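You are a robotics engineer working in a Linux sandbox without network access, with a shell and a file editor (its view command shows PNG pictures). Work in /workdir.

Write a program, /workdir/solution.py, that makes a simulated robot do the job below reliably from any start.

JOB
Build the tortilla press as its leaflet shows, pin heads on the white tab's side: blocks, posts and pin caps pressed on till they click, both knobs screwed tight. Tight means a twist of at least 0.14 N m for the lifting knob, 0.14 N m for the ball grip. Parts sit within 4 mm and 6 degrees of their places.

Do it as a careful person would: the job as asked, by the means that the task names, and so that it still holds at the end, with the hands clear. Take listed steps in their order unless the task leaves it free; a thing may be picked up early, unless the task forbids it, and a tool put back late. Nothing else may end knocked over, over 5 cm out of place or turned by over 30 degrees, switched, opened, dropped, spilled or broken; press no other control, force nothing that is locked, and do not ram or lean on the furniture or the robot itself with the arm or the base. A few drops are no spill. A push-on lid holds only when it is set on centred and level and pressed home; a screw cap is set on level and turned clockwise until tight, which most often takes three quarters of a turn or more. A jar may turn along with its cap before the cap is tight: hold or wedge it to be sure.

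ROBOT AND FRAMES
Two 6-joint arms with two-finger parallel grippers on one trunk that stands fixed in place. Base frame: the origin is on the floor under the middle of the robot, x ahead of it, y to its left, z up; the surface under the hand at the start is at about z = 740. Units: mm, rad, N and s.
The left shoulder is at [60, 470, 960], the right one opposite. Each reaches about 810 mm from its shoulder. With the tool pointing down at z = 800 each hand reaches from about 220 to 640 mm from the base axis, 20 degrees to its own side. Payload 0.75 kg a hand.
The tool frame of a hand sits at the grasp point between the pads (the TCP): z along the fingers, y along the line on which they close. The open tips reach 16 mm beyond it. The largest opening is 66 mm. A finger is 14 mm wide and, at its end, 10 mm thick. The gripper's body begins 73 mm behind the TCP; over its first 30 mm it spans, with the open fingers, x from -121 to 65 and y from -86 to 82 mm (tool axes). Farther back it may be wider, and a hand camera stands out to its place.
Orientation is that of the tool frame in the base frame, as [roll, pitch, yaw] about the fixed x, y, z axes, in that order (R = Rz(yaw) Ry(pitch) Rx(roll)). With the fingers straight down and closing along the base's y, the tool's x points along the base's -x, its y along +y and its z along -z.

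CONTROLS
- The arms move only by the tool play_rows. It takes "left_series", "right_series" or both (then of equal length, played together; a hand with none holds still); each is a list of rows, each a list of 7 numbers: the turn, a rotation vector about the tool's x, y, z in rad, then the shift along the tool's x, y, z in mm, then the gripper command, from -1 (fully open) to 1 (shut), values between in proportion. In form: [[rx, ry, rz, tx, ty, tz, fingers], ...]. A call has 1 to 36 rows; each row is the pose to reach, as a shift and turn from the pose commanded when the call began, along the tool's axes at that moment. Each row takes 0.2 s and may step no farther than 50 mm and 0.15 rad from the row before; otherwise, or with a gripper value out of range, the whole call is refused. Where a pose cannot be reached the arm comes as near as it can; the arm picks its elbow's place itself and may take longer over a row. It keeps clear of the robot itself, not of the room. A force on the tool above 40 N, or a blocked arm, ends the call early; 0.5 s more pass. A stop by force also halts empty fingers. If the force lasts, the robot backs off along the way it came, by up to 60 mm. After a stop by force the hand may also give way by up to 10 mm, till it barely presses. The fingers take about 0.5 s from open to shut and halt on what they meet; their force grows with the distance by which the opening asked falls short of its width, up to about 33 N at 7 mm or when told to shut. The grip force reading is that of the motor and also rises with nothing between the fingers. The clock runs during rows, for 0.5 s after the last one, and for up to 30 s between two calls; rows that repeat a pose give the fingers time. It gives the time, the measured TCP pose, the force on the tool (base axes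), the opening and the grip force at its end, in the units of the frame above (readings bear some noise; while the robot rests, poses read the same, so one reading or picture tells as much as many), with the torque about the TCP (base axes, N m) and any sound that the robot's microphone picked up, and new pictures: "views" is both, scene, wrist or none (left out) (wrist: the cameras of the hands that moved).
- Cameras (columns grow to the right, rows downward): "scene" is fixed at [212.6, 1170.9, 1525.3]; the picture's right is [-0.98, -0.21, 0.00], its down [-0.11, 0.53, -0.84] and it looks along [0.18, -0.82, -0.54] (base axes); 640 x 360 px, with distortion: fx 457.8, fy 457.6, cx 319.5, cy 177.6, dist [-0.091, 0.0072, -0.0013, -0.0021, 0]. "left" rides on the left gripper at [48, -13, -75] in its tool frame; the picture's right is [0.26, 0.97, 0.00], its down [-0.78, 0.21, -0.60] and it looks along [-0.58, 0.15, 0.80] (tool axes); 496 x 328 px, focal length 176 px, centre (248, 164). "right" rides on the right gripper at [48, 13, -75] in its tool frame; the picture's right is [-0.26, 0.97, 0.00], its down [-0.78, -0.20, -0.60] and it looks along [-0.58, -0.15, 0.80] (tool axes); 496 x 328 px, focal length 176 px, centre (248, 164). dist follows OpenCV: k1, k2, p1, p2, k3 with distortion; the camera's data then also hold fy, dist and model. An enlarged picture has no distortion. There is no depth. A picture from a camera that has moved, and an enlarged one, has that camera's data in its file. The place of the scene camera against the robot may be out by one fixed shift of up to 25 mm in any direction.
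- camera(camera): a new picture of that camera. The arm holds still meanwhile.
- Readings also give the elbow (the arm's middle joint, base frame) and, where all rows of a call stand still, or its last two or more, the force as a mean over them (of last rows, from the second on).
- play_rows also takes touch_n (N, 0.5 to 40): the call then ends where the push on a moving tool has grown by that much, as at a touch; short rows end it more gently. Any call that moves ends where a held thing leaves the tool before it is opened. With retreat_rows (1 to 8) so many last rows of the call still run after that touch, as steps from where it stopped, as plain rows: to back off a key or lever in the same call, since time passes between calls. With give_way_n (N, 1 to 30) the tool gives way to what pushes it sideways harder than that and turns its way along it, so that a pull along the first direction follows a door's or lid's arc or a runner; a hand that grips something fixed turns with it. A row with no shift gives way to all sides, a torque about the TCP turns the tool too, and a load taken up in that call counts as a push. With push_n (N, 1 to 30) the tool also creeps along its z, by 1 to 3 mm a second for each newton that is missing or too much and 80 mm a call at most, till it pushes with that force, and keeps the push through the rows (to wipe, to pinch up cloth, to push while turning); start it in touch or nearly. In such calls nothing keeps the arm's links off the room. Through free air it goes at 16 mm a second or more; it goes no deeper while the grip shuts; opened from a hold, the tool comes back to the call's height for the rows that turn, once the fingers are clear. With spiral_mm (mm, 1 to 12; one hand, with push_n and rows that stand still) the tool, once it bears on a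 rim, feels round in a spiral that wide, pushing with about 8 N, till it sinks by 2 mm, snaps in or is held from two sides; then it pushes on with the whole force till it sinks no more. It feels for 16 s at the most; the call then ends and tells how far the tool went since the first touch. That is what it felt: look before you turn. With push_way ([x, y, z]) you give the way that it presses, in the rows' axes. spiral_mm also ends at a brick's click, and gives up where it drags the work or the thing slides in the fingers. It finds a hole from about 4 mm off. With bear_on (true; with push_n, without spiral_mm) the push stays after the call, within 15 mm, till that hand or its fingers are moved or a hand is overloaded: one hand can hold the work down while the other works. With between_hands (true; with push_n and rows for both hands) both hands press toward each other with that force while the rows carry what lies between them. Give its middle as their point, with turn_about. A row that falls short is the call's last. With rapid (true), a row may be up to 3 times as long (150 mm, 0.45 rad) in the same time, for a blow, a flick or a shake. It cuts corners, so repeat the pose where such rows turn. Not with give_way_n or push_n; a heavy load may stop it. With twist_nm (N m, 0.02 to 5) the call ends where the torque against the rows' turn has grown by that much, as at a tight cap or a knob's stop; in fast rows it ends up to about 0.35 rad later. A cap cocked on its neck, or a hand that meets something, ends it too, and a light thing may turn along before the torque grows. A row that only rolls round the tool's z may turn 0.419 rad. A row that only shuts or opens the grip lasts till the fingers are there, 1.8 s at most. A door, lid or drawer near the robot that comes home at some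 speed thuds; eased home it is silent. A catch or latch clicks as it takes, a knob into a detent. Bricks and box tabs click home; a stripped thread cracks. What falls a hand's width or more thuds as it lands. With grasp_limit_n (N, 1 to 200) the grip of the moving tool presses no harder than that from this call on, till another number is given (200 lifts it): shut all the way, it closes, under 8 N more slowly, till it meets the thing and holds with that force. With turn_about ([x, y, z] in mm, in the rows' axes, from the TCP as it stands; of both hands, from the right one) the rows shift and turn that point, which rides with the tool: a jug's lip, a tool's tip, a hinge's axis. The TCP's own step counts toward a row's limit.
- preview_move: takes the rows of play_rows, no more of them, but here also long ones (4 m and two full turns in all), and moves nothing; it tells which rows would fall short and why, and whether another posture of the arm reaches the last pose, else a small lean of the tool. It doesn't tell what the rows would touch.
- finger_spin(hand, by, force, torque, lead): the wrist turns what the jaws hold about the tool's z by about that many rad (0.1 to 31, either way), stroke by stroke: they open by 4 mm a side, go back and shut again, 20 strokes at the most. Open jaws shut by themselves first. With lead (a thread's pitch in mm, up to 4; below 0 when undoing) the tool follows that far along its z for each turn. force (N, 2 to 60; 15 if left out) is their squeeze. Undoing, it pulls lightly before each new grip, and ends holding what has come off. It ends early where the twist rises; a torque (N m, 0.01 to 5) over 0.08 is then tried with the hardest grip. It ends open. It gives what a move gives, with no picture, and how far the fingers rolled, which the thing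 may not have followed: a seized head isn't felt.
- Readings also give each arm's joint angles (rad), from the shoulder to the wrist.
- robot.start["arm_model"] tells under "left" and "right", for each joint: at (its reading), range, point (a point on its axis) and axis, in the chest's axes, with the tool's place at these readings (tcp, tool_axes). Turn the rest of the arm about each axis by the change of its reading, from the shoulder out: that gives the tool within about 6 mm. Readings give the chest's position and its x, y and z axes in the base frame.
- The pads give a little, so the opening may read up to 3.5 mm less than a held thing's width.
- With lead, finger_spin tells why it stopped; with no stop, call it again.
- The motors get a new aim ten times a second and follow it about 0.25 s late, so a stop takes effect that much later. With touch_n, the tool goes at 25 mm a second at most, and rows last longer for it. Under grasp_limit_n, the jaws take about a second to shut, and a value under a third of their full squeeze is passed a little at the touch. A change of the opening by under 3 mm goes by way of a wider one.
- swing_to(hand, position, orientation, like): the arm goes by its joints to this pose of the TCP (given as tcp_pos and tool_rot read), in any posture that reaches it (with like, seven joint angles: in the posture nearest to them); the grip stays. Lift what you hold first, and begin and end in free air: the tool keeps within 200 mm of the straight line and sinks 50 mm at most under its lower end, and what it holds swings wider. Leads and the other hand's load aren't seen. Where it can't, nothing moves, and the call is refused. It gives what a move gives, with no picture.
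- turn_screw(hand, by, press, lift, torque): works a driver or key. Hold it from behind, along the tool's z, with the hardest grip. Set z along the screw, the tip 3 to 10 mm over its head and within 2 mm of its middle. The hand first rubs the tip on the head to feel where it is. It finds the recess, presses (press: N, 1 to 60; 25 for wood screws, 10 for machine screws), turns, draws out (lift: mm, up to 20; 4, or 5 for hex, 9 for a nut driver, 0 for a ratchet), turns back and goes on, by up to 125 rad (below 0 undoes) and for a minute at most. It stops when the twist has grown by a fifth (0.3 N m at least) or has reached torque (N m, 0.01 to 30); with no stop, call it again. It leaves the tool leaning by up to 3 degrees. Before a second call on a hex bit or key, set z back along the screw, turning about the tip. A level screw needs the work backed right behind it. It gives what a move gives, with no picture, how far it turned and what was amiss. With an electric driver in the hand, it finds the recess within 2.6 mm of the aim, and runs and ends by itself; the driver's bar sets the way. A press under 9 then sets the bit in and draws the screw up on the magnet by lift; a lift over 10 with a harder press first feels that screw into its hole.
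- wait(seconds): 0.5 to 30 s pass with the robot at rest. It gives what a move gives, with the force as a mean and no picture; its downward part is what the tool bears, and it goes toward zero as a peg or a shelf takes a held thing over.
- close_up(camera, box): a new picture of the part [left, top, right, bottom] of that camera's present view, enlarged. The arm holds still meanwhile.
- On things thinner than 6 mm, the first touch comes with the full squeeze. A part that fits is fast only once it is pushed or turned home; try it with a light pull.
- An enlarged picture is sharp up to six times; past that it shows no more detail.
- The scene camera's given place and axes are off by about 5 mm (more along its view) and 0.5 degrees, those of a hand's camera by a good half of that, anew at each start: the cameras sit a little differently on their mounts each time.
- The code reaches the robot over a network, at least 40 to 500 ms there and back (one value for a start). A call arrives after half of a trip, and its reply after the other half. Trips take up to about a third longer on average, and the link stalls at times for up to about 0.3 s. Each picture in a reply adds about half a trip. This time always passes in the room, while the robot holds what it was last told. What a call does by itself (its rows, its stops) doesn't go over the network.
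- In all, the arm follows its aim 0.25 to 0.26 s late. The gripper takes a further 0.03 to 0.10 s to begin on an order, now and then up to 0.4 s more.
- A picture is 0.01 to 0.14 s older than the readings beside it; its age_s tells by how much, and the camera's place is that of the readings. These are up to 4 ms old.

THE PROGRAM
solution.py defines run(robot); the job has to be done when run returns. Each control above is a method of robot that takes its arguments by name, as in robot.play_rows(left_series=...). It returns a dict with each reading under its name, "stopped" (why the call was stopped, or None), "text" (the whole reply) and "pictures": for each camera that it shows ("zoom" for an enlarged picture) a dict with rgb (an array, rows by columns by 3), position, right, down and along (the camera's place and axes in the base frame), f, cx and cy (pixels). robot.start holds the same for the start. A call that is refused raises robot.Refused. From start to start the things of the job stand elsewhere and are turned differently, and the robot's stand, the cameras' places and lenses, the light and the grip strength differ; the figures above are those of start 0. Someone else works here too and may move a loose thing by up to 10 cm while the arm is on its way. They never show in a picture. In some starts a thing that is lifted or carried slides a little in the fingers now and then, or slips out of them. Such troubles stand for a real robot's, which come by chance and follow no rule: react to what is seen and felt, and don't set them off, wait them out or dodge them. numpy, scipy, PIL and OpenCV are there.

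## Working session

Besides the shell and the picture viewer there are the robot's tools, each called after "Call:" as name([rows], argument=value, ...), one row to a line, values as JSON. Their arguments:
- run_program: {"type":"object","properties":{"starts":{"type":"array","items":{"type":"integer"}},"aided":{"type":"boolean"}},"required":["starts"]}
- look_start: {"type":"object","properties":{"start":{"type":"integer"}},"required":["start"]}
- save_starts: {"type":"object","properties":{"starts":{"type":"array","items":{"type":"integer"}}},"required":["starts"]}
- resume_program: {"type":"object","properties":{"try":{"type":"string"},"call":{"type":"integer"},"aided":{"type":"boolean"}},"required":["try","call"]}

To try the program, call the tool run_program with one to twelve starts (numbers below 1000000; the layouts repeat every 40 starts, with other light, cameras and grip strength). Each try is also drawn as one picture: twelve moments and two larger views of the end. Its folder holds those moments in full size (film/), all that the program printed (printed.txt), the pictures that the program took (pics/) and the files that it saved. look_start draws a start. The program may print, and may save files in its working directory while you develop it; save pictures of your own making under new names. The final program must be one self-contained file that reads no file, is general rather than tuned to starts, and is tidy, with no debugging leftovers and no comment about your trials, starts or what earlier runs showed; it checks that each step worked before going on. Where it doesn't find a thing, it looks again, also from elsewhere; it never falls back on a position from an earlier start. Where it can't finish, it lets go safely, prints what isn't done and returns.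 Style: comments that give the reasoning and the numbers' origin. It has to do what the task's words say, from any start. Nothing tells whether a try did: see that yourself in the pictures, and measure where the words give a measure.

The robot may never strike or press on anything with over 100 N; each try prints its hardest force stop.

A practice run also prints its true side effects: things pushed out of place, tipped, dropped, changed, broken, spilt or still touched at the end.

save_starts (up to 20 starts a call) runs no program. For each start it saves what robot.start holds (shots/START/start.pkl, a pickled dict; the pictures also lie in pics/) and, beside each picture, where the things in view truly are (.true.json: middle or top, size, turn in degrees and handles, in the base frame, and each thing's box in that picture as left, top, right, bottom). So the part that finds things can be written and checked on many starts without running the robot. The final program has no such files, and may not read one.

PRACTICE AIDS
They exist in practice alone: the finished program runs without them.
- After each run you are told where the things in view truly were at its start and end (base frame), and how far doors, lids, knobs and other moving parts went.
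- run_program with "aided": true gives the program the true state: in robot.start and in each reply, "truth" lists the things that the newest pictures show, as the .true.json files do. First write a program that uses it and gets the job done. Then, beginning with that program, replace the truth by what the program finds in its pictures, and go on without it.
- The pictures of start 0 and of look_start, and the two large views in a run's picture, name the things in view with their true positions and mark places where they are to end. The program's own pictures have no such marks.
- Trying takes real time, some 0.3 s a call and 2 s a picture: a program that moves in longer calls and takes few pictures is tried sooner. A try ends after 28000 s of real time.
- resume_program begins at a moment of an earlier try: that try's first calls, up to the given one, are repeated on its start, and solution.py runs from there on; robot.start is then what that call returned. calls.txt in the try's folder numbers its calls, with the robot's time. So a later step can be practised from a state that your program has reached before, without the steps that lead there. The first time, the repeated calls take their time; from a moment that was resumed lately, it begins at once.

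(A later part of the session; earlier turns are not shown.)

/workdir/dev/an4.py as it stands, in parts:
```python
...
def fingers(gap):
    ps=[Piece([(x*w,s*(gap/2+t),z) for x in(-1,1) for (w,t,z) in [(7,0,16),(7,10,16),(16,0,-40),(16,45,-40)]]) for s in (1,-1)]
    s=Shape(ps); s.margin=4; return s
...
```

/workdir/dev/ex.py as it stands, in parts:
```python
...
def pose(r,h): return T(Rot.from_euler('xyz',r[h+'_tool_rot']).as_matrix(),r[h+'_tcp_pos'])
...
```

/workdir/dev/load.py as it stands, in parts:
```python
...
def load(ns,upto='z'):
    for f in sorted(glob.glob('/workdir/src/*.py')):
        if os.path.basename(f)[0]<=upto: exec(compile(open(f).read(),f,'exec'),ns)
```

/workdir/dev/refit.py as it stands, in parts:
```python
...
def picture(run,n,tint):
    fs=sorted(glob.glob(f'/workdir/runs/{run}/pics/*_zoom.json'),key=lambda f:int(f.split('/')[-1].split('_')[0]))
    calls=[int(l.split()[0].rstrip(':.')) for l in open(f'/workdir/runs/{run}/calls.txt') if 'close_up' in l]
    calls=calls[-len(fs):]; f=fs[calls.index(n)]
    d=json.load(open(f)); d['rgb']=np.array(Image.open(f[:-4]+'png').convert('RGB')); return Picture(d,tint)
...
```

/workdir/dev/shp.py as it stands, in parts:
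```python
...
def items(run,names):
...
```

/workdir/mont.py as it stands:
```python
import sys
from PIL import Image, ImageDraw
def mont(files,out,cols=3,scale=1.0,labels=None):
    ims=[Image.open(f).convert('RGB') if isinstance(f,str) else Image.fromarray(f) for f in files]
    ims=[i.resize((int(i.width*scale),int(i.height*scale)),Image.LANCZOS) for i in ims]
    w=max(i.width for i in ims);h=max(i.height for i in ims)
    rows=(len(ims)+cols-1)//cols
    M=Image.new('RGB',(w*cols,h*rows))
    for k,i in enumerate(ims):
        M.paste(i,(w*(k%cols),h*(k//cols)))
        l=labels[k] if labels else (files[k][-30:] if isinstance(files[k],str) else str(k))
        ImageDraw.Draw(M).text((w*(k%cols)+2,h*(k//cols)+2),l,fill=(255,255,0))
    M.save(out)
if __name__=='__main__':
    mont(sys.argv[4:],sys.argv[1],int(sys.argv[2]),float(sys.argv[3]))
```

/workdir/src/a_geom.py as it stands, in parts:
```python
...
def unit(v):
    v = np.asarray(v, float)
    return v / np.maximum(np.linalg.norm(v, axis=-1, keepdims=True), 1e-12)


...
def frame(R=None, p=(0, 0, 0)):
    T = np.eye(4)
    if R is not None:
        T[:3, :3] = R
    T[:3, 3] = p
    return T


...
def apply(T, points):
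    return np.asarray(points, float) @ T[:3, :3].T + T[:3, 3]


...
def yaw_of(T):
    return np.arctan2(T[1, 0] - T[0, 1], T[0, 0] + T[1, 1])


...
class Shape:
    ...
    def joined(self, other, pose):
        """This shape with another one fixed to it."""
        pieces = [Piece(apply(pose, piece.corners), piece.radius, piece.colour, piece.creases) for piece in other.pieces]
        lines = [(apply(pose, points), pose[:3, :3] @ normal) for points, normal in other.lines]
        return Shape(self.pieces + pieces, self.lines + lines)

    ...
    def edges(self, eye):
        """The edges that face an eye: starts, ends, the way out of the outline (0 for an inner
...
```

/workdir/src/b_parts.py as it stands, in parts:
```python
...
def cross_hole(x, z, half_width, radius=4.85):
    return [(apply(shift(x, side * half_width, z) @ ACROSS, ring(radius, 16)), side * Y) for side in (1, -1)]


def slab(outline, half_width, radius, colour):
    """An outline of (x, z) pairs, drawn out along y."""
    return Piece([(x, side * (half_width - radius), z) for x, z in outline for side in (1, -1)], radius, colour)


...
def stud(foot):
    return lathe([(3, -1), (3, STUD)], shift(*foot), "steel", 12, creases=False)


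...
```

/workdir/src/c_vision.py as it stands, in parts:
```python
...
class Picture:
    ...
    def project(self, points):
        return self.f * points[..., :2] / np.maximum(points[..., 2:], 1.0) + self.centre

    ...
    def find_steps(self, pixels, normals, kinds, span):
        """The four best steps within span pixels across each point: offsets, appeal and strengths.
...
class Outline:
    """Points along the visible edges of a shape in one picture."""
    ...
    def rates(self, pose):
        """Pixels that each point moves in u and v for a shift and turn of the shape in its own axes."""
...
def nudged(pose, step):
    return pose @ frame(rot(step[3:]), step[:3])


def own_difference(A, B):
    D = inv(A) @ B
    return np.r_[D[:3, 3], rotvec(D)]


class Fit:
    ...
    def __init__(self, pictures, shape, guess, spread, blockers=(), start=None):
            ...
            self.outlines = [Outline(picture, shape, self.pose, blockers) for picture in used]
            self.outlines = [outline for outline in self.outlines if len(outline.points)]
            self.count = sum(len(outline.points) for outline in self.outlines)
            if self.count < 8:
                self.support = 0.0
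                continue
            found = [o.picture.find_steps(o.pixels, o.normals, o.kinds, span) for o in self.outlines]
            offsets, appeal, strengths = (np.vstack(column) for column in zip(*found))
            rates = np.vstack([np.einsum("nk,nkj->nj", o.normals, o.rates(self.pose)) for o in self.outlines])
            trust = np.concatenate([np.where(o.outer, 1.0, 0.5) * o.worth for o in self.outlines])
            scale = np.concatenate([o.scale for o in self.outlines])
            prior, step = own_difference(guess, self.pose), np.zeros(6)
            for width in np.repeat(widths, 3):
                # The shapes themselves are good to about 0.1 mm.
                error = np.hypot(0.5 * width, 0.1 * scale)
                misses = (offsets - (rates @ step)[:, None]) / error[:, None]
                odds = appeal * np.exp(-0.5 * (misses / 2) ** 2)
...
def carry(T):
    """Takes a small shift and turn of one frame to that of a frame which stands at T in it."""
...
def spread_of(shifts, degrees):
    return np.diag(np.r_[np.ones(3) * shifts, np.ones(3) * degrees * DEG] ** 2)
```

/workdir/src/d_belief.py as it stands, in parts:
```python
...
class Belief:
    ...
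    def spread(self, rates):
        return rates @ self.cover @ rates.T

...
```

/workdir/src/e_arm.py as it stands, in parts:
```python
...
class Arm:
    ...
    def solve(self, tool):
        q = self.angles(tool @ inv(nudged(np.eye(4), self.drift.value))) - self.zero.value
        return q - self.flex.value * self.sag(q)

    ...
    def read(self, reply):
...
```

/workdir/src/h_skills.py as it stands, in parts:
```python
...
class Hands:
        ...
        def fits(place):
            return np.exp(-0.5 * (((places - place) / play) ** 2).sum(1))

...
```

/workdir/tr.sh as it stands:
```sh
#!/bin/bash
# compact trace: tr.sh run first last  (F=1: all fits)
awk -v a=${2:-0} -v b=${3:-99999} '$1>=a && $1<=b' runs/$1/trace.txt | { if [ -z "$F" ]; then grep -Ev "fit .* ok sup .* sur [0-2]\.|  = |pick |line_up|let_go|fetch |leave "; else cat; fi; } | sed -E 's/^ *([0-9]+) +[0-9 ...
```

```bash
cd /workdir; cat > dev/an50.py <<'E'
from refit import *
B=SHAPES['base']
for k,s in UPRIGHT_SEATS: B=B.joined(SHAPES[k],s)
def plate(L=69.3,W=70,H=18,r=1,pr=1,ph=38,pl=40,pw=15):
    tongue = slab(arc(-AXLE_X, 10, 9, 90, 270) + [(-68, 1), (-68, 19)], 21, 0, "dark")
    return Shape([box((-L, L), (-W, W), (0, H), r, "dark"), box((-pl, pl), (-pw, pw), (17.5, ph), pr, "oak"),tongue, stud(PLATE_STUD)], cross_hole(-AXLE_X, 10, 21))
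V={'now':plate(),'r2':plate(r=2,L=69.6),'r2pr2':plate(r=2,pr=2,L=69.6),'W69.3':plate(W=69.3,L=68.8)}
for s in (0,2,3,8,12,18):
    run=f'030_start{s}'; F=pickle.load(open(f'/workdir/runs/{run}/fits.pkl','rb')); n=0
    for a,b in zip(F,F[1:]):
        if a['kind']=='base' and b['kind']=='plate' and a['found']=='ok' and a['gap']>60 and np.linalg.norm((inv(a['pose'])@b['pose'])[:3,3]-(0,0,22))<10 and n<4:
            n+=1; pa=picture(run,*a['pics'][0][:2]); pb=picture(run,*b['pics'][0][:2])
            sh=lambda r:[(fingers(round(r['gap'])) if k=='fingers' else B if k=='base' else SHAPES[k],T) for k,T in r['bl']]
            fa=Fit([pa],B,a['pose'],spread_of(3,1),sh(a),start=a['pose']); out=''
            for name,S_ in V.items():
                fb=Fit([pb,pa],S_,b['pose'],spread_of(3,1),sh(b),start=b['pose']); d=own_difference(fa.pose@PLATE_SEAT,fb.pose)
                out+=f' | {name} {fb.support:.2f} z {d[2]:.1f}'
            print(s,a['pics'][0][0],a['pics'][0][2],'dist',round(np.linalg.norm(b['pose'][:3,3])),'n',fa.count,'sdz',np.sqrt(fa.spread[2,2]).round(2),out)
E
cd dev; python3 an50.py; cat ../runs/030_start2/pics/000_left.json; echo; cat ../runs/030_start0/pics/000_left.json
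```

```text
0 230 left dist 216 n 156 sdz 0.41  | now 0.80 z -2.2 | r2 0.80 z -1.8 | r2pr2 0.81 z -1.7 | W69.3 0.80 z -0.4
0 262 left dist 290 n 400 sdz 0.16  | now 0.80 z -2.5 | r2 0.78 z -2.4 | r2pr2 0.76 z -2.3 | W69.3 0.77 z -1.0
0 308 left dist 293 n 400 sdz 0.16  | now 0.82 z -2.3 | r2 0.80 z -2.2 | r2pr2 0.79 z -2.4 | W69.3 0.79 z -0.6
0 425 left dist 292 n 400 sdz 0.16  | now 0.81 z -2.5 | r2 0.80 z -2.4 | r2pr2 0.76 z -2.4 | W69.3 0.77 z -0.6
2 321 left dist 214 n 136 sdz 0.53  | now 0.86 z -3.0 | r2 0.85 z -2.5 | r2pr2 0.86 z -2.3 | W69.3 0.84 z -1.3
2 324 left dist 259 n 400 sdz 0.15  | now 0.87 z -4.1 | r2 0.88 z -3.9 | r2pr2 0.84 z -3.7 | W69.3 0.89 z -2.5
2 328 left dist 287 n 400 sdz 0.15  | now 0.83 z -4.5 | r2 0.87 z -4.5 | r2pr2 0.85 z -4.6 | W69.3 0.89 z -2.7
2 356 left dist 223 n 192 sdz 0.39  | now 0.85 z -3.3 | r2 0.82 z -3.4 | r2pr2 0.80 z -3.2 | W69.3 0.84 z -1.7
3 282 left dist 214 n 185 sdz 0.33  | now 0.80 z -1.5 | r2 0.76 z -0.9 | r2pr2 0.75 z -0.5 | W69.3 0.77 z -0.1
3 320 left dist 288 n 400 sdz 0.15  | now 0.80 z -2.4 | r2 0.76 z -2.3 | r2pr2 0.75 z -2.0 | W69.3 0.75 z -0.9
3 333 left dist 290 n 400 sdz 0.15  | now 0.80 z -2.5 | r2 0.77 z -2.4 | r2pr2 0.76 z -2.1 | W69.3 0.76 z -1.1
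3 383 left dist 293 n 400 sdz 0.15  | now 0.80 z -2.3 | r2 0.78 z -2.1 | r2pr2 0.77 z -1.9 | W69.3 0.76 z -0.6
8 315 left dist 225 n 246 sdz 0.22  | now 0.88 z -1.8 | r2 0.85 z -1.8 | r2pr2 0.85 z -1.4 | W69.3 0.87 z -0.6
8 400 left dist 290 n 400 sdz 0.15  | now 0.81 z -2.5 | r2 0.78 z -2.5 | r2pr2 0.77 z -2.0 | W69.3 0.86 z -1.9
8 404 left dist 289 n 400 sdz 0.15  | now 0.81 z -2.5 | r2 0.78 z -2.4 | r2pr2 0.77 z -2.0 | W69.3 0.86 z -1.9
8 419 left dist 290 n 400 sdz 0.15  | now 0.82 z -2.5 | r2 0.79 z -2.3 | r2pr2 0.78 z -2.0 | W69.3 0.86 z -1.9
12 261 left dist 211 n 133 sdz 0.57  | now 0.84 z -3.3 | r2 0.83 z -2.8 | r2pr2 0.83 z -2.7 | W69.3 0.83 z -1.7
12 264 left dist 259 n 400 sdz 0.15  | now 0.78 z -3.1 | r2 0.77 z -2.8 | r2pr2 0.77 z -2.4 | W69.3 0.83 z -2.1
12 268 left dist 286 n 400 sdz 0.15  | now 0.80 z -2.9 | r2 0.79 z -3.1 | r2pr2 0.78 z -3.1 | W69.3 0.84 z -2.3
12 288 left dist 220 n 200 sdz 0.39  | now 0.84 z -2.1 | r2 0.84 z -1.7 | r2pr2 0.85 z -1.5 | W69.3 0.84 z -0.4
18 230 left dist 218 n 181 sdz 0.41  | now 0.84 z -2.3 | r2 0.83 z -1.8 | r2pr2 0.82 z -1.7 | W69.3 0.83 z -0.7
18 279 left dist 294 n 400 sdz 0.17  | now 0.79 z -2.6 | r2 0.79 z -3.5 | r2pr2 0.77 z -2.8 | W69.3 0.85 z -1.8
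18 283 left dist 294 n 400 sdz 0.16  | now 0.79 z -2.3 | r2 0.81 z -3.5 | r2pr2 0.76 z -2.6 | W69.3 0.85 z -1.7
18 298 left dist 294 n 400 sdz 0.16  | now 0.79 z -2.5 | r2 0.79 z -3.3 | r2pr2 0.76 z -2.7 | W69.3 0.84 z -1.8
{"position": [273.0, 134.8, 1127.6], "right": [-0.2529, 0.9674, 0.0145], "down": [0.7823, 0.1957, 0.5914], "along": [0.5693, 0.1609, -0.8062], "f": 175.8, "cx": 248.0, "cy": 164.0, "age_s": 0.037}
{"position": [214.7, 110.0, 1160.1], "right": [-0.253, 0.9673, 0.0135], "down": [0.7802, 0.1957, 0.5942], "along": [0.5722, 0.1609, -0.8042], "f": 175.8, "cx": 248.0, "cy": 164.0, "age_s": 0.042}
```

```bash
cd /workdir; cat > dev/an51.py <<'E'
from refit import *
def plate(Lb=69.3,Lf=69.3,W=70,H=18,r=1,pr=1,ph=38,pl=40,pw=15,px=0,tw=21,tt=19,sx=40.3,sy=-52):
    tongue = slab(arc(-AXLE_X, 10, tt-10, 90, 270) + [(-68, 1), (-68, tt)], tw, 0, "dark")
    return Shape([box((-Lb, Lf), (-W, W), (0, H), r, "dark"), box((px-pl, px+pl), (-pw, pw), (17.5, ph), pr, "oak"),tongue, stud((sx,sy,18))], cross_hole(-AXLE_X, 10, 21))
def base(L=115,W=75,H=20,r=1,z0=0,ur=1.2,ul=20,uw=8,bh=26,poh=65):
    dowels=SHAPES['base'].pieces[1:]
    b=Shape([box((-L,L),(-W,W),(z0,H),r,'dark')])
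    for k,s in UPRIGHT_SEATS: b=b.joined(Shape([box((-ul,ul),(-uw,uw),(0,bh if k=='block' else poh),ur,'oak')],cross_hole(0,12 if k=='block' else 50,8)),s)
    return b
B=base()
def normal_eq(make,p,free,pose,pics,bl,alts,span):
    shape=make(**p); A=[];b=[];w=[]
    for pic in pics:
        o=Outline(pic,shape,pose,bl,spacing=3,most=900)
        if len(o.points)<5: continue
        off,ap,st=pic.find_steps(o.pixels,o.normals,o.kinds,span)
        od=ap*np.exp(-.5*(off/(span/2))**2); i=od.argmax(1); n=np.arange(len(i)); cols=[]
        for alt in alts:
            s,e,out,pc=alt.edges(inv(pose)[:3,3]); s=pic.project(apply(pose,s)); e=pic.project(apply(pose,e))
            dv=e-s; t=np.clip(((o.pixels[:,None]-s)*dv).sum(-1)/((dv*dv).sum(-1)+1e-9),0,1); c=s+t[...,None]*dv-o.pixels[:,None]
            dist=np.linalg.norm(c,axis=-1)+20*np.abs(o.normals@unit(dv).T)+100*(pc[None]!=o.piece[:,None]); j=dist.argmin(1)
            cols.append(np.where(dist[n,j]<5,(c[n,j]*o.normals).sum(1)/0.2,0))
        A.append(np.c_[np.einsum('nk,nkj->nj',o.normals,o.rates(pose)),np.array(cols).T]); b.append(off[n,i]); w.append(od[n,i]/(od[n,i]+.2)/8)
    A=np.vstack(A);b=np.concatenate(b);w=np.concatenate(w); return (A.T*w)@A,(A.T*w)@b,np.sqrt(np.average(b**2,weights=w))
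D=[]
for s in (0,2,3,5,8,12,14,18):
    run=f'030_start{s}'; F=pickle.load(open(f'/workdir/runs/{run}/fits.pkl','rb')); seen=[]
    for a,b in zip(F,F[1:]):
        if a['kind']=='base' and b['kind']=='plate' and a['found']=='ok' and b['support']>.72 and a['gap']>35 and np.linalg.norm((inv(a['pose'])@b['pose'])[:3,3]-(0,0,22))<10:
            eye=inv(a['pose'])[:3,3]
            if any(np.linalg.norm(eye-e)<25 for e in seen): continue
            seen.append(eye); pics=[picture(run,*x['pics'][0][:2]) for x in (a,b)]
            sh=lambda r:[(fingers(round(r['gap'])) if k=='fingers' else B if k=='base' else SHAPES[k],T) for k,T in r['bl']]
            off=inv(a['pose'])@b['pose']; D.append([pics,a['pose'],frame(rot(yaw_of(off)*Z),(*off[:2,3],22)),sh(a),sh(b),s])
print(len(D))
pp=dict(Lb=69.3,Lf=69.3,W=70,H=18,r=1,pr=1,ph=38,pl=40,pw=15,tw=21,tt=19,sx=40.3,sy=-52); pb=dict(L=115,W=75,H=20,r=1,z0=0,ur=1.2,ul=20,uw=8,bh=26,poh=65)
fp=list(pp); fb=['L','W','r','z0','ul','uw','bh','poh','H']; n1,n2=len(fp),len(fb)
for it in range(7):
    ap=[plate(**{**pp,k:pp[k]+.2}) for k in fp]; ab=[base(**{**pb,k:pb[k]+.2}) for k in fb]
    H=np.eye(n1+n2)*3; g=np.zeros(n1+n2); keep=[]; rs=[]
    for d in D:
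        pics,Tb,off,bla,blb,_=d; span=5 if it<3 else 3
        Mb,vb,r1=normal_eq(base,pb,fb,Tb,pics[:1],bla,ab,span); Mp,vp,r2=normal_eq(plate,pp,fp,Tb@off,pics[1:],blb,ap,span); rs.append((r1,r2))
        N=9+n1+n2; Jb=np.zeros((6+n2,N)); Jb[:6,:6]=np.eye(6); Jb[6:,9+n1:]=np.eye(n2)
        Jp=np.zeros((6+n1,N)); Jp[:6,:6]=carry(off); Jp[[0,1,5],[6,7,8]]=1; Jp[6:,9:9+n1]=np.eye(n1)
        M=Jb.T@Mb@Jb+Jp.T@Mp@Jp; v=Jb.T@vb+Jp.T@vp; M[:9,:9]+=np.eye(9)*.01
        K=np.linalg.inv(M[:9,:9]); H+=M[9:,9:]-M[9:,:9]@K@M[:9,9:]; g+=v[9:]-M[9:,:9]@K@v[:9]; keep.append((K,v[:9],M[:9,9:]))
    st=np.linalg.solve(H,g)*(it>0)
    for k,x in zip(fp,st): pp[k]+=x
    for k,x in zip(fb,st[n1:]): pb[k]+=x
    for q in (pp,pb):
        for k in ('r','pr'):
            if k in q: q[k]=max(q[k],0.05)
    for d,(K,v,C) in zip(D,keep):
        x=K@(v-C@st); d[1]=nudged(d[1],x[:6]); d[2]=nudged(d[2],np.array([x[6],x[7],0,0,0,x[8]]))
    print(it,np.mean(rs,0).round(3),{k:round(v,2) for k,v in pp.items()},{k:round(v,2) for k,v in pb.items()},flush=True)
print(dict(zip(fp+fb,np.sqrt(np.diag(np.linalg.inv(H))).round(2))))
E
cd dev; time python3 an51.py 2>&1 | sed 's/np.float64//g'
```

```text
46
0 [0.58 1.28] {'Lb': (69.3), 'Lf': (69.3), 'W': (70.0), 'H': (18.0), 'r': (1.0), 'pr': (1.0), 'ph': (38.0), 'pl': (40.0), 'pw': (15.0), 'tw': (21.0), 'tt': (19.0), 'sx': (40.3), 'sy': (-52.0)} {'L': (115.0), 'W': (75.0), 'H': (20.0), 'r': (1.0), 'z0': (0.0), 'ur': 1.2, 'ul': (20.0), 'uw': (8.0), 'bh': (26.0), 'poh': (65.0)}
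1 [0.69 0.96] {'Lb': (68.93), 'Lf': (68.94), 'W': (69.98), 'H': (17.54), 'r': (1.97), 'pr': (0.76), 'ph': (37.57), 'pl': (39.56), 'pw': (14.8), 'tw': (20.94), 'tt': (18.47), 'sx': (39.92), 'sy': (-51.8)} {'L': (115.47), 'W': (75.25), 'H': (19.5), 'r': (1.94), 'z0': (0.25), 'ur': 1.2, 'ul': (20.15), 'uw': (8.01), 'bh': (26.12), 'poh': (65.19)}
2 [0.59 0.83] {'Lb': (68.82), 'Lf': (68.88), 'W': (69.97), 'H': (17.55), 'r': (2.23), 'pr': (0.63), 'ph': (37.4), 'pl': (39.51), 'pw': (14.74), 'tw': (20.94), 'tt': (18.24), 'sx': (39.82), 'sy': (-51.73)} {'L': (115.6), 'W': (75.32), 'H': (19.43), 'r': (2.4), 'z0': (0.49), 'ur': 1.2, 'ul': (20.16), 'uw': (8.0), 'bh': (25.93), 'poh': (65.05)}
3 [0.52 0.71] {'Lb': (68.75), 'Lf': (68.86), 'W': (69.93), 'H': (17.61), 'r': (2.37), 'pr': (0.84), 'ph': (37.42), 'pl': (39.53), 'pw': (14.79), 'tw': (20.91), 'tt': (18.06), 'sx': (39.76), 'sy': (-51.7)} {'L': (115.57), 'W': (75.3), 'H': (19.52), 'r': (2.58), 'z0': (0.67), 'ur': 1.2, 'ul': (20.17), 'uw': (8.02), 'bh': (25.83), 'poh': (64.93)}
4 [0.51 0.68] {'Lb': (68.72), 'Lf': (68.84), 'W': (69.93), 'H': (17.61), 'r': (2.42), 'pr': (0.81), 'ph': (37.37), 'pl': (39.54), 'pw': (14.8), 'tw': (20.91), 'tt': (17.97), 'sx': (39.68), 'sy': (-51.68)} {'L': (115.56), 'W': (75.3), 'H': (19.57), 'r': (2.7), 'z0': (0.84), 'ur': 1.2, 'ul': (20.16), 'uw': (8.02), 'bh': (25.77), 'poh': (64.88)}
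5 [0.51 0.67] {'Lb': (68.69), 'Lf': (68.82), 'W': (69.89), 'H': (17.64), 'r': (2.43), 'pr': (0.81), 'ph': (37.4), 'pl': (39.51), 'pw': (14.8), 'tw': (20.91), 'tt': (17.92), 'sx': (39.67), 'sy': (-51.7)} {'L': (115.55), 'W': (75.29), 'H': (19.59), 'r': (2.79), 'z0': (1.0), 'ur': 1.2, 'ul': (20.16), 'uw': (8.02), 'bh': (25.71), 'poh': (64.82)}
6 [0.51 0.67] {'Lb': (68.65), 'Lf': (68.8), 'W': (69.88), 'H': (17.66), 'r': (2.43), 'pr': (0.72), 'ph': (37.4), 'pl': (39.48), 'pw': (14.79), 'tw': (20.92), 'tt': (17.87), 'sx': (39.62), 'sy': (-51.67)} {'L': (115.57), 'W': (75.31), 'H': (19.57), 'r': (2.87), 'z0': (1.17), 'ur': 1.2, 'ul': (20.15), 'uw': (8.03), 'bh': (25.66), 'poh': (64.79)}
{'Lb': (0.07), 'Lf': (0.09), 'W': (0.02), 'H': (0.29), 'r': (0.38), 'pr': (0.18), 'ph': (0.18), 'pl': (0.06), 'pw': (0.04), 'tw': (0.05), 'tt': (0.12), 'sx': (0.14), 'sy': (0.13), 'L': (0.09), 'z0': (0.55), 'ul': (0.04), 'uw': (0.02), 'bh': (0.19), 'poh': (0.17)}
real	0m21.332s
user	0m20.406s
sys	0m1.065s
```

```bash
cd /workdir/dev; sed -i "s/fb=\['L','W','r','z0','ul','uw','bh','poh','H'\]/fb=['ur']/" an51.py; python3 an51.py 2>&1 | sed 's/np.float64//g' | tail -3 | cut -c1-330; cd ..; for s in 0 2 3 5 8 12 14 18; do echo "== $s"; grep -B1 -E "left lever miss" runs/030_start$s/trace.txt | sed -E 's/ +/ /g' | cut -c1-200; done
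```

```text
5 [0.52 0.66] {'Lb': (68.76), 'Lf': (68.88), 'W': (69.96), 'H': (17.79), 'r': (2.21), 'pr': (0.78), 'ph': (37.57), 'pl': (39.55), 'pw': (14.83), 'tw': (20.94), 'tt': (18.15), 'sx': (39.78), 'sy': (-51.74)} {'L': 115, 'W': 75, 'H': 20, 'r': 1, 'z0': 0, 'ur': (0.78), 'ul': 20, 'uw': 8, 'bh': 26, 'poh': 65}
6 [0.52 0.66] {'Lb': (68.74), 'Lf': (68.88), 'W': (69.96), 'H': (17.79), 'r': (2.19), 'pr': (0.73), 'ph': (37.58), 'pl': (39.54), 'pw': (14.84), 'tw': (20.94), 'tt': (18.13), 'sx': (39.77), 'sy': (-51.76)} {'L': 115, 'W': 75, 'H': 20, 'r': 1, 'z0': 0, 'ur': (0.78), 'ul': 20, 'uw': 8, 'bh': 26, 'poh': 65}
{'Lb': (0.07), 'Lf': (0.09), 'W': (0.07), 'H': (0.23), 'r': (0.32), 'pr': (0.19), 'ph': (0.16), 'pl': (0.06), 'pw': (0.04), 'tw': (0.05), 'tt': (0.1), 'sx': (0.14), 'sy': (0.13), 'ur': (0.07)}
== 0
 465 796.9 fit lever ok sup 0.93 sur 4.4 det 0.00 n 385 d [-7.6 1.5 -0.5] [ 0.1 -0. -1.8] sd [0.45 0.07 0.33] [0.1 0.2 0.1]
 465 796.9 left lever miss [-8.1 -0.6 -0.3] turn [ 0.1 0. -0.1] [('base', [395.0, 132.0, 756.0], -96.0, 0, [740.0, 772.0], {}), ('lever', [397.0, 152.0, 818.0], -96.0, 0, [802.0, 834.0], {})]
--
 487 824.4 fit lever ok sup 0.92 sur 1.2 det 0.00 n 273 d [ 1.5 -1.5 -0.1] [ 0. -0.1 0.7] sd [0.3 0.08 0.38] [0.1 0.2 0.1]
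 487 824.4 left lever miss [ 2. -0.7 0. ] turn [ 0. -0. 0.3] [('base', [395.0, 132.0, 756.0], -96.0, 0, [740.0, 772.0], {}), ('lever', [395.0, 141.0, 818.0], -96.0, 0, [802.0, 834.0], {})]
== 2
== 3
 635 1013.5 fit lever ok sup 0.61 sur 4.9 det 0.00 n 327 d [-9.2 1.1 0.2] [-0.1 0.1 -2.4] sd [0.47 0.08 0.38] [0.1 0.2 0.1]
 635 1013.5 left lever miss [-8. -1.3 -0. ] turn [-0.1 0. -2.1] [('base', [405.0, 97.0, 756.0], -90.0, 0, [740.0, 772.0], {}), ('lever', [406.0, 116.0, 818.0], -91.0, 0, [802.0, 834.0], {})]
--
 655 1037.7 fit lever ok sup 0.94 sur 1.4 det 0.00 n 288 d [ 0.2 -2.1 -0.2] [ 0.1 -0. 0.6] sd [0.28 0.08 0.38] [0.1 0.2 0.1]
 655 1037.7 left lever miss [ 0.3 -0.6 -0.1] turn [0. 0. 0.4] [('base', [405.0, 97.0, 756.0], -90.0, 0, [740.0, 772.0], {}), ('lever', [404.0, 107.0, 818.0], -90.0, 0, [802.0, 834.0], {})]
== 5
 648 995.1 fit lever ok sup 0.92 sur 0.7 det 0.00 n 204 d [ 0.9 -0.8 -0. ] [ 0. -0. 0.6] sd [0.48 0.07 0.4 ] [0.2 0.2 0.1]
 648 995.1 left lever miss [1.1 1.2 0. ] turn [ 0. -0. 0.2] [('base', [397.0, 113.0, 756.0], -90.0, 0, [740.0, 772.0], {}), ('lever', [397.0, 123.0, 818.0], -89.0, 0, [802.0, 834.0], {})]
== 8
 672 938.0 fit lever ok sup 0.95 sur 0.9 det 0.00 n 247 d [-1.7 0. 0. ] [-0. 0. -0.1] sd [0.66 0.06 0.39] [0.1 0.2 0.1]
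 672 938.0 left lever miss [-1.3 0.5 -0. ] turn [-0. 0. -0.4] [('base', [352.0, 123.0, 756.0], 87.0, 0, [740.0, 772.0], {}), ('lever', [351.0, 111.0, 818.0], 87.0, 0, [802.0, 834.0], {})]
--
 701 963.5 fit lever ok sup 0.94 sur 0.7 det 0.00 n 266 d [ 0.7 -0.1 0.2] [-0.1 0. -0. ] sd [0.28 0.08 0.38] [0.1 0.2 0.1]
 701 963.5 left lever miss [-0.3 -0.1 0.1] turn [-0. -0. -0.5] [('base', [352.0, 123.0, 756.0], 87.0, 0, [740.0, 772.0], {}), ('lever', [351.0, 112.0, 818.0], 87.0, 0, [802.0, 834.0], {})]
== 12
 598 1120.0 fit lever ok sup 0.93 sur 4.3 det 0.00 n 316 d [-6.8 -1.2 -0.8] [ 0.2 -0.1 -0.1] sd [0.42 0.07 0.37] [0.1 0.2 0.1]
 598 1120.0 left lever miss [-6.7 -0.2 -0.3] turn [0.1 0. 0.2] [('base', [357.0, 47.0, 756.0], -95.0, 0, [740.0, 772.0], {}), ('lever', [357.0, 65.0, 818.0], -94.0, 0, [802.0, 834.0], {})]
--
 621 1157.4 fit lever ok sup 0.63 sur 3.2 det 0.00 n 264 d [ 4.1 2. -0.7] [-0.2 -0.1 -1.2] sd [0.28 0.1 0.42] [0.1 0.2 0.1]
 621 1157.4 left lever miss [ 3.6 0.4 -0.2] turn [-0.1 0. -0.5] [('base', [357.0, 47.0, 756.0], -95.0, 0, [740.0, 772.0], {}), ('lever', [360.0, 53.0, 818.0], -96.0, 0, [802.0, 834.0], {})]
--
 686 1267.8 fit lever ok sup 0.95 sur 1.4 det 0.00 n 224 d [-0.5 -0.8 -0.6] [ 0.2 -0. 0.3] sd [0.49 0.08 0.46] [0.1 0.2 0.1]
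 686 1267.8 left lever miss [-0.1 -0.1 -0.1] turn [ 0. 0. -0.2] [('base', [357.0, 47.0, 756.0], -95.0, 0, [740.0, 772.0], {}), ('lever', [358.0, 58.0, 818.0], -95.0, 0, [802.0, 834.0], {})]
== 14
== 18
 536 845.6 fit lever ok sup 0.92 sur 0.6 det 0.00 n 249 d [-0.6 0.6 -0.1] [ 0. -0. -0.2] sd [0.45 0.07 0.42] [0.1 0.2 0.1]
 536 845.6 left lever miss [-0.5 -0.1 -0. ] turn [ 0. -0. -0.6] [('base', [422.0, 274.0, 756.0], -89.0, 0, [740.0, 772.0], {}), ('lever', [423.0, 285.0, 818.0], -89.0, 0, [802.0, 834.0], {})]
```

```bash
cd /workdir; F=1 ./tr.sh 030_start0 426 516 | cut -c1-170 | grep -v "close_in\|travel\|fit base ok sup 0.[89]"
```

```text
426 fit plate ok sup 0.76 sur 4.9 det 0.73 n 400 d [0 -0.7 -1.2] [-0.2 -0 -0.2]
426 = left
426 #### step lever
426 plan lever12 1.3 left width 20 0.8/24 > 0.3/24 [398.8 140.9 802.1] cpu 0.2
426 grasp lever12 Hold
428 fit lever ok sup 0.84 sur 1.6 det 0.00 n 400 d [-1.4 -0.9 -0.3] [-0.2 -0.1 0.3]
430 fit lever ok sup 0.77 sur 1.8 det 0.00 n 400 d [0.4 0.1 0.5] [-0 0.5 0]
432 glide left [552 102.7 762.1] left [1.2 -1.2 0.3] F [-6.1 4.4 3.2] 
433 truth lever [554,131,756] -101.0 0 [740,772]
433 fingers left 0 gap 18.8
434 glide left [551.2 103.6 791.8] left [0.8 -0.3 1.1] F [5.8 -4.6 -5.7] 
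435 fit lever ok sup 0.77 sur 2.2 det 0.00 n 400 d [1.9 0.5 0.5] [1.2 -0.1 -0.1]
435 line_up Fitting
438 fit lever ok sup 0.82 sur 1.1 det 0.00 n 400 d [0.5 -0.1 0.5] [-0.1 0.3 0]
441 fit lever ok sup 0.73 sur 1.6 det 0.00 n 400 d [0.9 -0.1 0.3] [0.3 0.5 0.1]
441 enter Fitting 10 (3 1)
443 glide left [396.7 119.2 837.1] left [0.2 0.3 -0.5] F [1.2 -0.3 2.8] miss [0.2 -0.2 15.4] turn [-0.2 0.1 0.1]
444 fit base ok sup 0.67 sur 1.8 det 0.64 n 82 d [0.6 1.3 0.5] [0 -0.1 -0.6]
445 fit lever ok sup 0.68 sur 3.6 det 0.00 n 400 d [0.6 0.5 -0.9] [0.3 -0.6 -0.1]
445 true_up Fitting
446 glide left [397.5 119.1 821.3] left [0.3 -1.3 -1.3] F [-1.9 2.4 5.4] miss [-1.2 0.4 0.2] turn [-0.3 -0.3 0.7]
447 fit base ok sup 0.73 sur 0.8 det 0.74 n 151 d [0.1 -0.3 0.3] [0 0 0.4]
448 fit lever ok sup 0.78 sur 1.7 det 0.00 n 400 d [-0.1 -0.2 0.7] [0 0.7 0.2]
449 glide left [397 117.8 820.9] left [-1.2 -0.8 -1.8] F [0.4 1.9 6.4] miss [0.4 1.4 0.2] turn [0.1 0 0.4]
451 fit lever ok sup 0.85 sur 1.2 det 0.00 n 400 d [1 0.1 -0.5] [-0.5 -0.5 -0.1]
452 glide left [395.9 119.5 821.2] left [-2.1 1.3 -0.3] F [4.1 -3.2 6.5] miss [1.9 1.1 -0.7] turn [0.1 -0.3 0.1]
454 fit lever ok sup 0.82 sur 2.4 det 0.00 n 400 d [0 -0.4 0.9] [-0.6 1.1 0.1]
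455 truth knob [340,97,792] -60.0 0 [782,802]
455 glide left [395.3 121.1 820.8] left [-1.2 1.2 -1.7] F [8.6 -6.2 -3.6] miss [1 -0.1 0.5] turn [0 -0.2 0.4]
456 fit base ok sup 0.67 sur 1.9 det 0.69 n 125 d [-1.1 0.5 0.4] [-0 0 -0.9]
457 fit lever ok sup 0.81 sur 0.8 det 0.00 n 400 d [0.3 0.1 -0.1] [0.2 -0.1 0]
458 glide left [395.4 123.7 820.9] left [-1.6 0.5 -1.2] F [5.3 -3.7 -6.7] miss [-1 0.5 -0] turn [-0.1 -0.2 1]
459 fit base ok sup 0.67 sur 1.6 det 0.68 n 139 d [-0.7 0.9 0.4] [-0 0 -0.6]
460 fit lever ok sup 0.80 sur 1.4 det 0.00 n 400 d [0.7 0 0.1] [0.2 0.2 0.2]
460 let_go left base8
461 truth lever [397,151,818] -97.0 0 [802,834]
461 fingers left 27.2 gap 26.9
462 truth lever [397,152,818] -96.0 0 [802,834]
462 glide left [395.1 122.6 871.9] left [1.3 -0 -0.3] F [0.2 -0.2 -5.7] 
463 glide left [393.9 122.6 922.2] left [1.4 0.3 0.2] F [-0.1 0.3 -4.7] 
465 fit lever ok sup 0.93 sur 4.4 det 0.00 n 385 d [-7.6 1.5 -0.5] [0.1 -0 -1.8]
465 left lever miss [-8.1 -0.6 -0.3] turn [0.1 0 -0.1] [('base',[395,132,756],-96,0,[740,772]),('lever',[397,152,818],-96,0,[802,834])]
465 #### step pin short pin lever
465 slide_true lever (102.50 0 0) (1.30 2)
465 grasp lever12 Hold
468 fit lever ok sup 0.92 sur 1.7 det 0.00 n 366 d [-0.2 0 -0.6] [0.1 -0.2 0]
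470 fit lever ok sup 0.84 sur 2.8 det 0.00 n 368 d [0.6 -0.1 -1.2] [0.2 -0.3 0.2]
472 glide left [392 80.3 821.6] left [-0.1 -0.5 -1.4] F [1.2 -0.3 2.5] 
473 fingers left 0 gap 18.8
473 true_up Fitting [0.91 1.4]
474 glide left [391.7 72.1 821.4] left [-1.2 -1.3 -1.2] F [-6.8 11 1.4] miss [-1.5 1 -0.4] turn [-0.3 0.1 0]
476 fit lever ok sup 0.81 sur 1.2 det 0.00 n 256 d [0 0.8 -0.4] [0.2 -0.6 -0.3]
477 truth knob [340,96,792] -60.0 0 [782,802]
477 glide left [390.7 70.1 820.7] left [-1.6 -1.2 -1] F [-6.4 7.8 1.1] miss [0 0.6 -0.6] turn [-0.2 0.2 0]
479 fit lever ok sup 0.78 sur 0.6 det 0.00 n 279 d [-0.3 -0.1 -0.6] [-0 -0.6 0]
480 glide left [389.6 69 820.6] left [-0.9 -0.5 -0.9] F [-5.5 8.5 1.3] miss [1.4 -0.7 -0.5] turn [-0.3 -0 0.1]
482 fit lever ok sup 0.82 sur 2.1 det 0.00 n 250 d [-0.1 0.3 -2.9] [0.1 -1.9 -0.2]
482 let_go left base8
483 truth lever [395,141,818] -96.0 0 [802,834]
483 fingers left 26.8 gap 27.1
484 glide left [390 69 871.5] left [0.3 0.6 -1.6] F [2.7 -4.2 -4.8] 
485 glide left [389.7 68.4 923.1] left [0.4 0.3 -0.3] F [-0.1 -1.4 -5] 
487 fit lever ok sup 0.92 sur 1.2 det 0.00 n 273 d [1.5 -1.5 -0.1] [0 -0.1 0.7]
487 left lever miss [2 -0.7 0] turn [0 -0 0.3] [('base',[395,132,756],-96,0,[740,772]),('lever',[395,141,818],-96,0,[802,834])]
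487 grasp lever12 Hold
490 fit lever ok sup 0.94 sur 1.3 det 0.00 n 266 d [-0 0.3 -0.2] [0 0 -0]
492 fit lever ok sup 0.91 sur 0.9 det 0.00 n 344 d [-0.3 0.1 0.2] [-0.1 -0.1 0]
494 glide left [394.5 110.4 822] left [-0.1 -0.4 -1.5] F [-0.1 -0.8 1.8] 
495 fingers left 0 gap 19.2
495 true_up Fitting [0.91 1.4]
496 glide left [395.7 112.7 821.2] left [1.3 1.6 -1.4] F [0.5 -3.2 6.6] miss [1.8 -0.9 0.1] turn [-0.2 -0.1 0.2]
498 fit lever FAIL sup 0.83 sur 7.0 det 0.00 n 400 d [1.4 -2.3 5.5] [-2.1 3.8 1.4]
499 fit lever ok sup 0.81 sur 4.8 det 0.00 n 400 d [5.1 -2.1 10.3] [-0.6 7.6 1.4]
500 glide left [397.7 121.4 813.9] left [2.9 7.6 -10.2] F [1.4 -4.4 3.3] miss [5.6 -1.3 10.1] turn [0.6 -1 0.3]
502 fit lever ok sup 0.81 sur 2.9 det 0.00 n 400 d [-0.2 -0.3 0.3] [0.6 1.9 0.2]
503 glide left [398.9 121.6 814.3] left [2.8 7.4 -7.1] F [-3.2 0.1 12.6] miss [5.3 -0.9 6.6] turn [0.1 -0.7 0.3]
504 fit base ok sup 0.78 sur 0.7 det 0.77 n 111 d [-0.4 0.1 -0.1] [0.1 -0.1 0]
505 fit lever ok sup 0.80 sur 3.4 det 0.00 n 400 d [-0.2 -0.1 1.8] [0.2 4.8 0.2]
506 truth plate [399,147,783] -96.0 0 [764,802]
506 truth knob [341,96,792] -60.0 0 [782,802]
506 glide left [399.3 122.9 814.3] left [2.2 8.3 -6.6] F [0.9 -4.8 12.8] miss [6.1 -0 6.3] turn [-0 -0.8 0.3]
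508 truth disc [380,134,770] -96.0 0 [759,781]
508 fit lever ok sup 0.82 sur 5.3 det 0.00 n 400 d [-0.1 0 1.6] [-0.1 5.9 0.6]
508 !! Trouble('the lever has slid in the fingers') 
508 !! Trouble('the lever has slid in the fingers') 
508 #### TROUBLE Trouble('the lever has slid in the fingers') check_load:122 < look_at:197 < true_up:244 < slide_true:239 < pin:246
508 recover 
508 withdraw left
508 let_go left base8
509 fingers left 27.4 gap 27.2
510 glide left [397.2 114.7 881.2] left [-0.2 0.1 -1.2] F [0.4 -0.7 -6] 
510 withdraw right
510 search fallen=True
510 review 
510 overlook [397.63 132.3 814.47] 240 (left right)
511 = left
514 fit plate ok sup 0.72 sur 4.4 det 0.60 n 312 d [0.2 0.7 -1] [-0.2 -0 0.5]
516 fit lever ok sup 0.83 sur 2.9 det 0.75 n 366 d [-5.1 1.9 0.1] [0 -0 -1.5]
516 = left
516 #### step pin short pin lever
516 slide_true lever (102.50 0 0) (1.30 2)
516 thread short pin -0.07
516 plan short pin20 2.5 right width 17 0.2/12 > 1.1/12 [343.6 44.1 811.9] cpu 0.1
516 grasp short pin20 Hold
```

```bash
cd /workdir; o=runs/030_start0/ov; python3 mont.py /tmp/m.png 3 1.1 $o/0428_lever.jpg $o/0435_lever.jpg $o/0441_lever.jpg $o/0445_lever.jpg $o/0460_lever.jpg $o/0465_lever.jpg $o/0492_lever.jpg $o/0498_lever.jpg $o/0499_lever.jpg
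```

```text
(no output)
```

View /tmp/m.png

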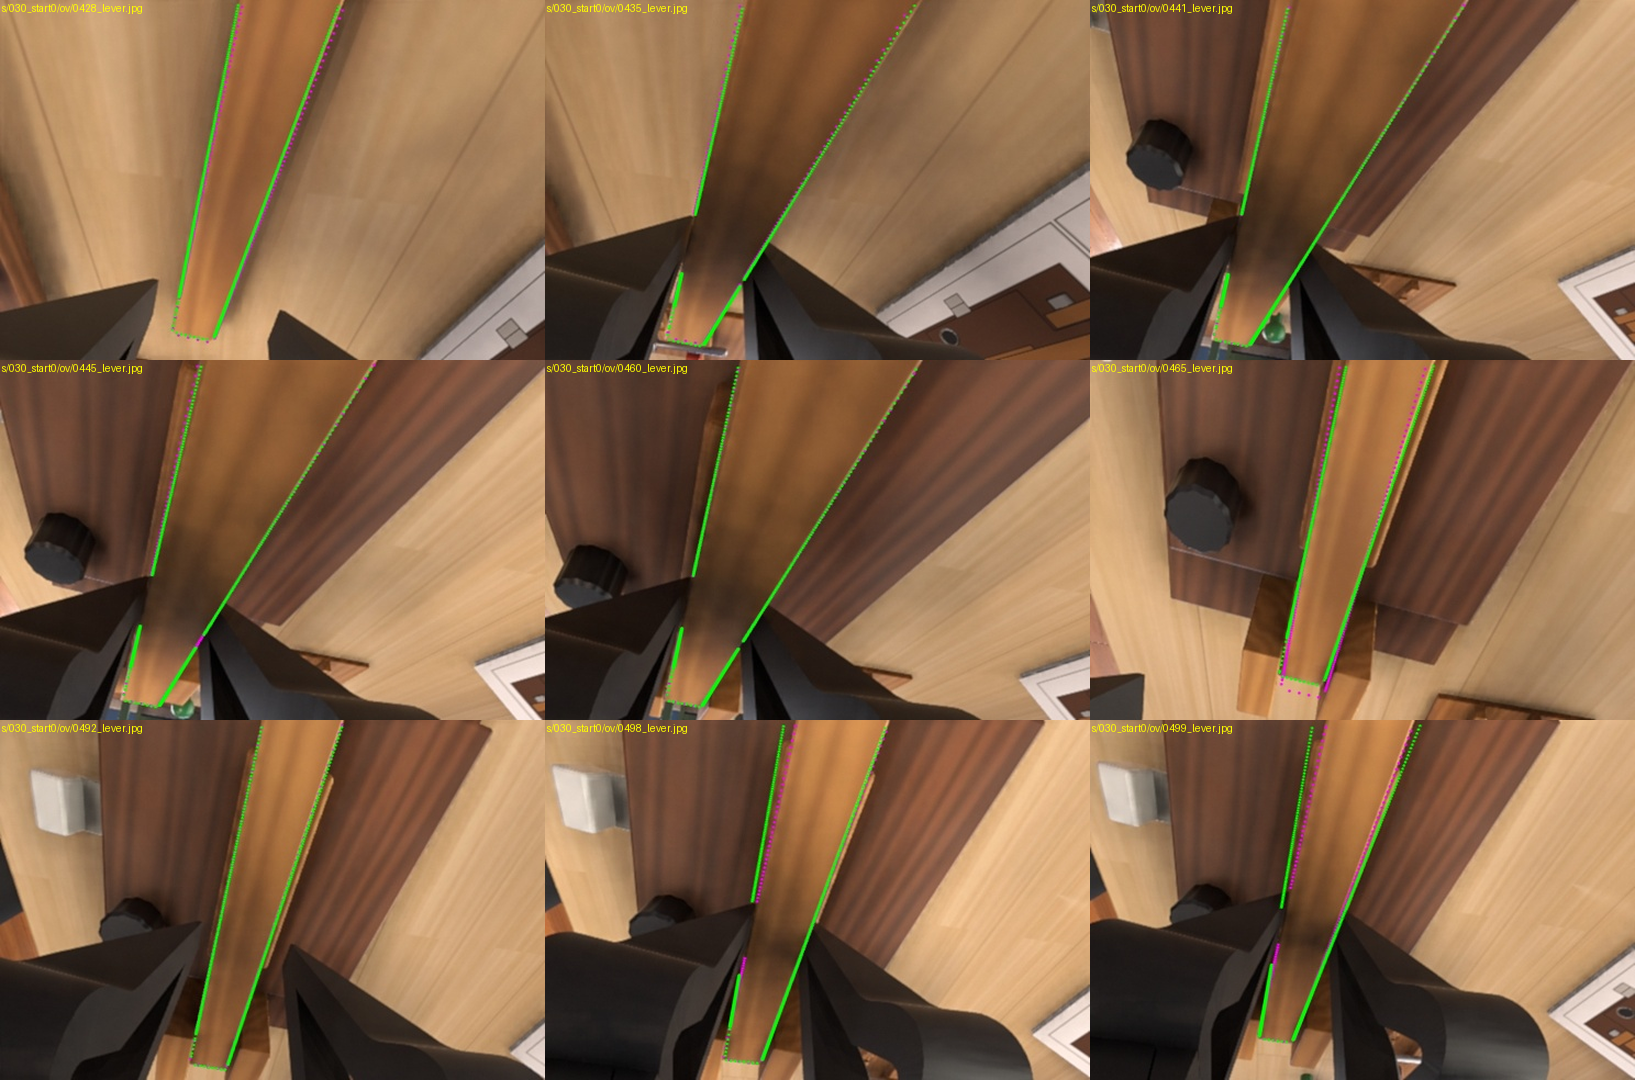

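```bash
cd /workdir/dev; python3 - <<'E'
s=open('an51.py').read()
a=s.index('def plate'); b=s.index('def base')
s=s[:a]+'''def plate(Lb=112.5,R=10,W=10,H=20,r=1,sx=-97.5,hx=102.5):
    bar = slab(arc(112.5-R, H/2, R-r, -90, 90) + [(-Lb+r, r), (-Lb+r, H-r)], W, r, "oak") if 0 else slab(arc(112.5-R, H-R, R-r, 0, 90) +arc(112.5-R, R, R-r, -90, 0)+ [(-Lb+r, r), (-Lb+r, H-r)], W, r, "oak")
    return Shape([bar, stud((sx,0,20))], cross_hole(hx, 10, W))
'''+s[b:]
s=s.replace("for a,b in zip(F,F[1:]):","a=None\n    for b in F:\n        if b['kind']=='base': a=b\n        if a is None or b['pics'][0][0]-a['pics'][0][0]>4: continue")
s=s.replace("b['kind']=='plate'","b['kind']=='lever'").replace("-(0,0,22))<10","-(-10,0,60))<14").replace("(*off[:2,3],22)","(*off[:2,3],60)").replace("a['gap']>35","a['gap']>30").replace("<25 for e","<15 for e")
s=s.replace("pp=dict(Lb=69.3,Lf=69.3,W=70,H=18,r=1,pr=1,ph=38,pl=40,pw=15,tw=21,tt=19,sx=40.3,sy=-52)","pp=dict(Lb=112.5,R=9.5,W=10,H=20,r=1,sx=-97.5,hx=102.5)")
open('an52.py','w').write(s)
E
python3 an52.py 2>&1 | sed 's/np.float64//g' | cut -c1-150; cd ..; o=runs/030_start0/ov; python3 mont.py /tmp/m.png 2 1.6 $(ls runs/030_start8/ov/*lever.jpg | tail -2) $o/0516_lever.jpg $(ls runs/030_start3/ov/*lever.jpg | head -1)
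```

```text
23
0 [0.59 0.94] {'Lb': (112.5), 'R': (9.5), 'W': (10.0), 'H': (20.0), 'r': (1.0), 'sx': (-97.5), 'hx': (102.5)} {'L': 115, 'W': 75, 'H': 20, 'r': 1, 'z0
1 [0.61 0.85] {'Lb': (112.33), 'R': (9.74), 'W': (9.89), 'H': (19.81), 'r': (0.26), 'sx': (-97.17), 'hx': (102.52)} {'L': 115, 'W': 75, 'H': 20, 'r': 
2 [0.59 0.82] {'Lb': (112.27), 'R': (9.83), 'W': (9.87), 'H': (19.8), 'r': (0.17), 'sx': (-97.09), 'hx': (102.51)} {'L': 115, 'W': 75, 'H': 20, 'r': 1
3 [0.54 0.68] {'Lb': (112.24), 'R': (9.89), 'W': (9.87), 'H': (19.8), 'r': (0.09), 'sx': (-97.08), 'hx': (102.52)} {'L': 115, 'W': 75, 'H': 20, 'r': 1
4 [0.52 0.65] {'Lb': (112.21), 'R': (9.93), 'W': (9.88), 'H': (19.85), 'r': (0.12), 'sx': (-97.07), 'hx': (102.51)} {'L': 115, 'W': 75, 'H': 20, 'r': 
5 [0.52 0.62] {'Lb': (112.16), 'R': (10.01), 'W': (9.85), 'H': (19.89), 'r': 0.05, 'sx': (-97.03), 'hx': (102.51)} {'L': 115, 'W': 75, 'H': 20, 'r': 1
6 [0.52 0.6 ] {'Lb': (112.17), 'R': (10.02), 'W': (9.85), 'H': (19.9), 'r': 0.05, 'sx': (-97.05), 'hx': (102.5)} {'L': 115, 'W': 75, 'H': 20, 'r': 1, 
{'Lb': (0.31), 'R': (0.51), 'W': (0.04), 'H': (0.23), 'r': (0.21), 'sx': (0.31), 'hx': (0.57), 'ur': (0.09)}
```

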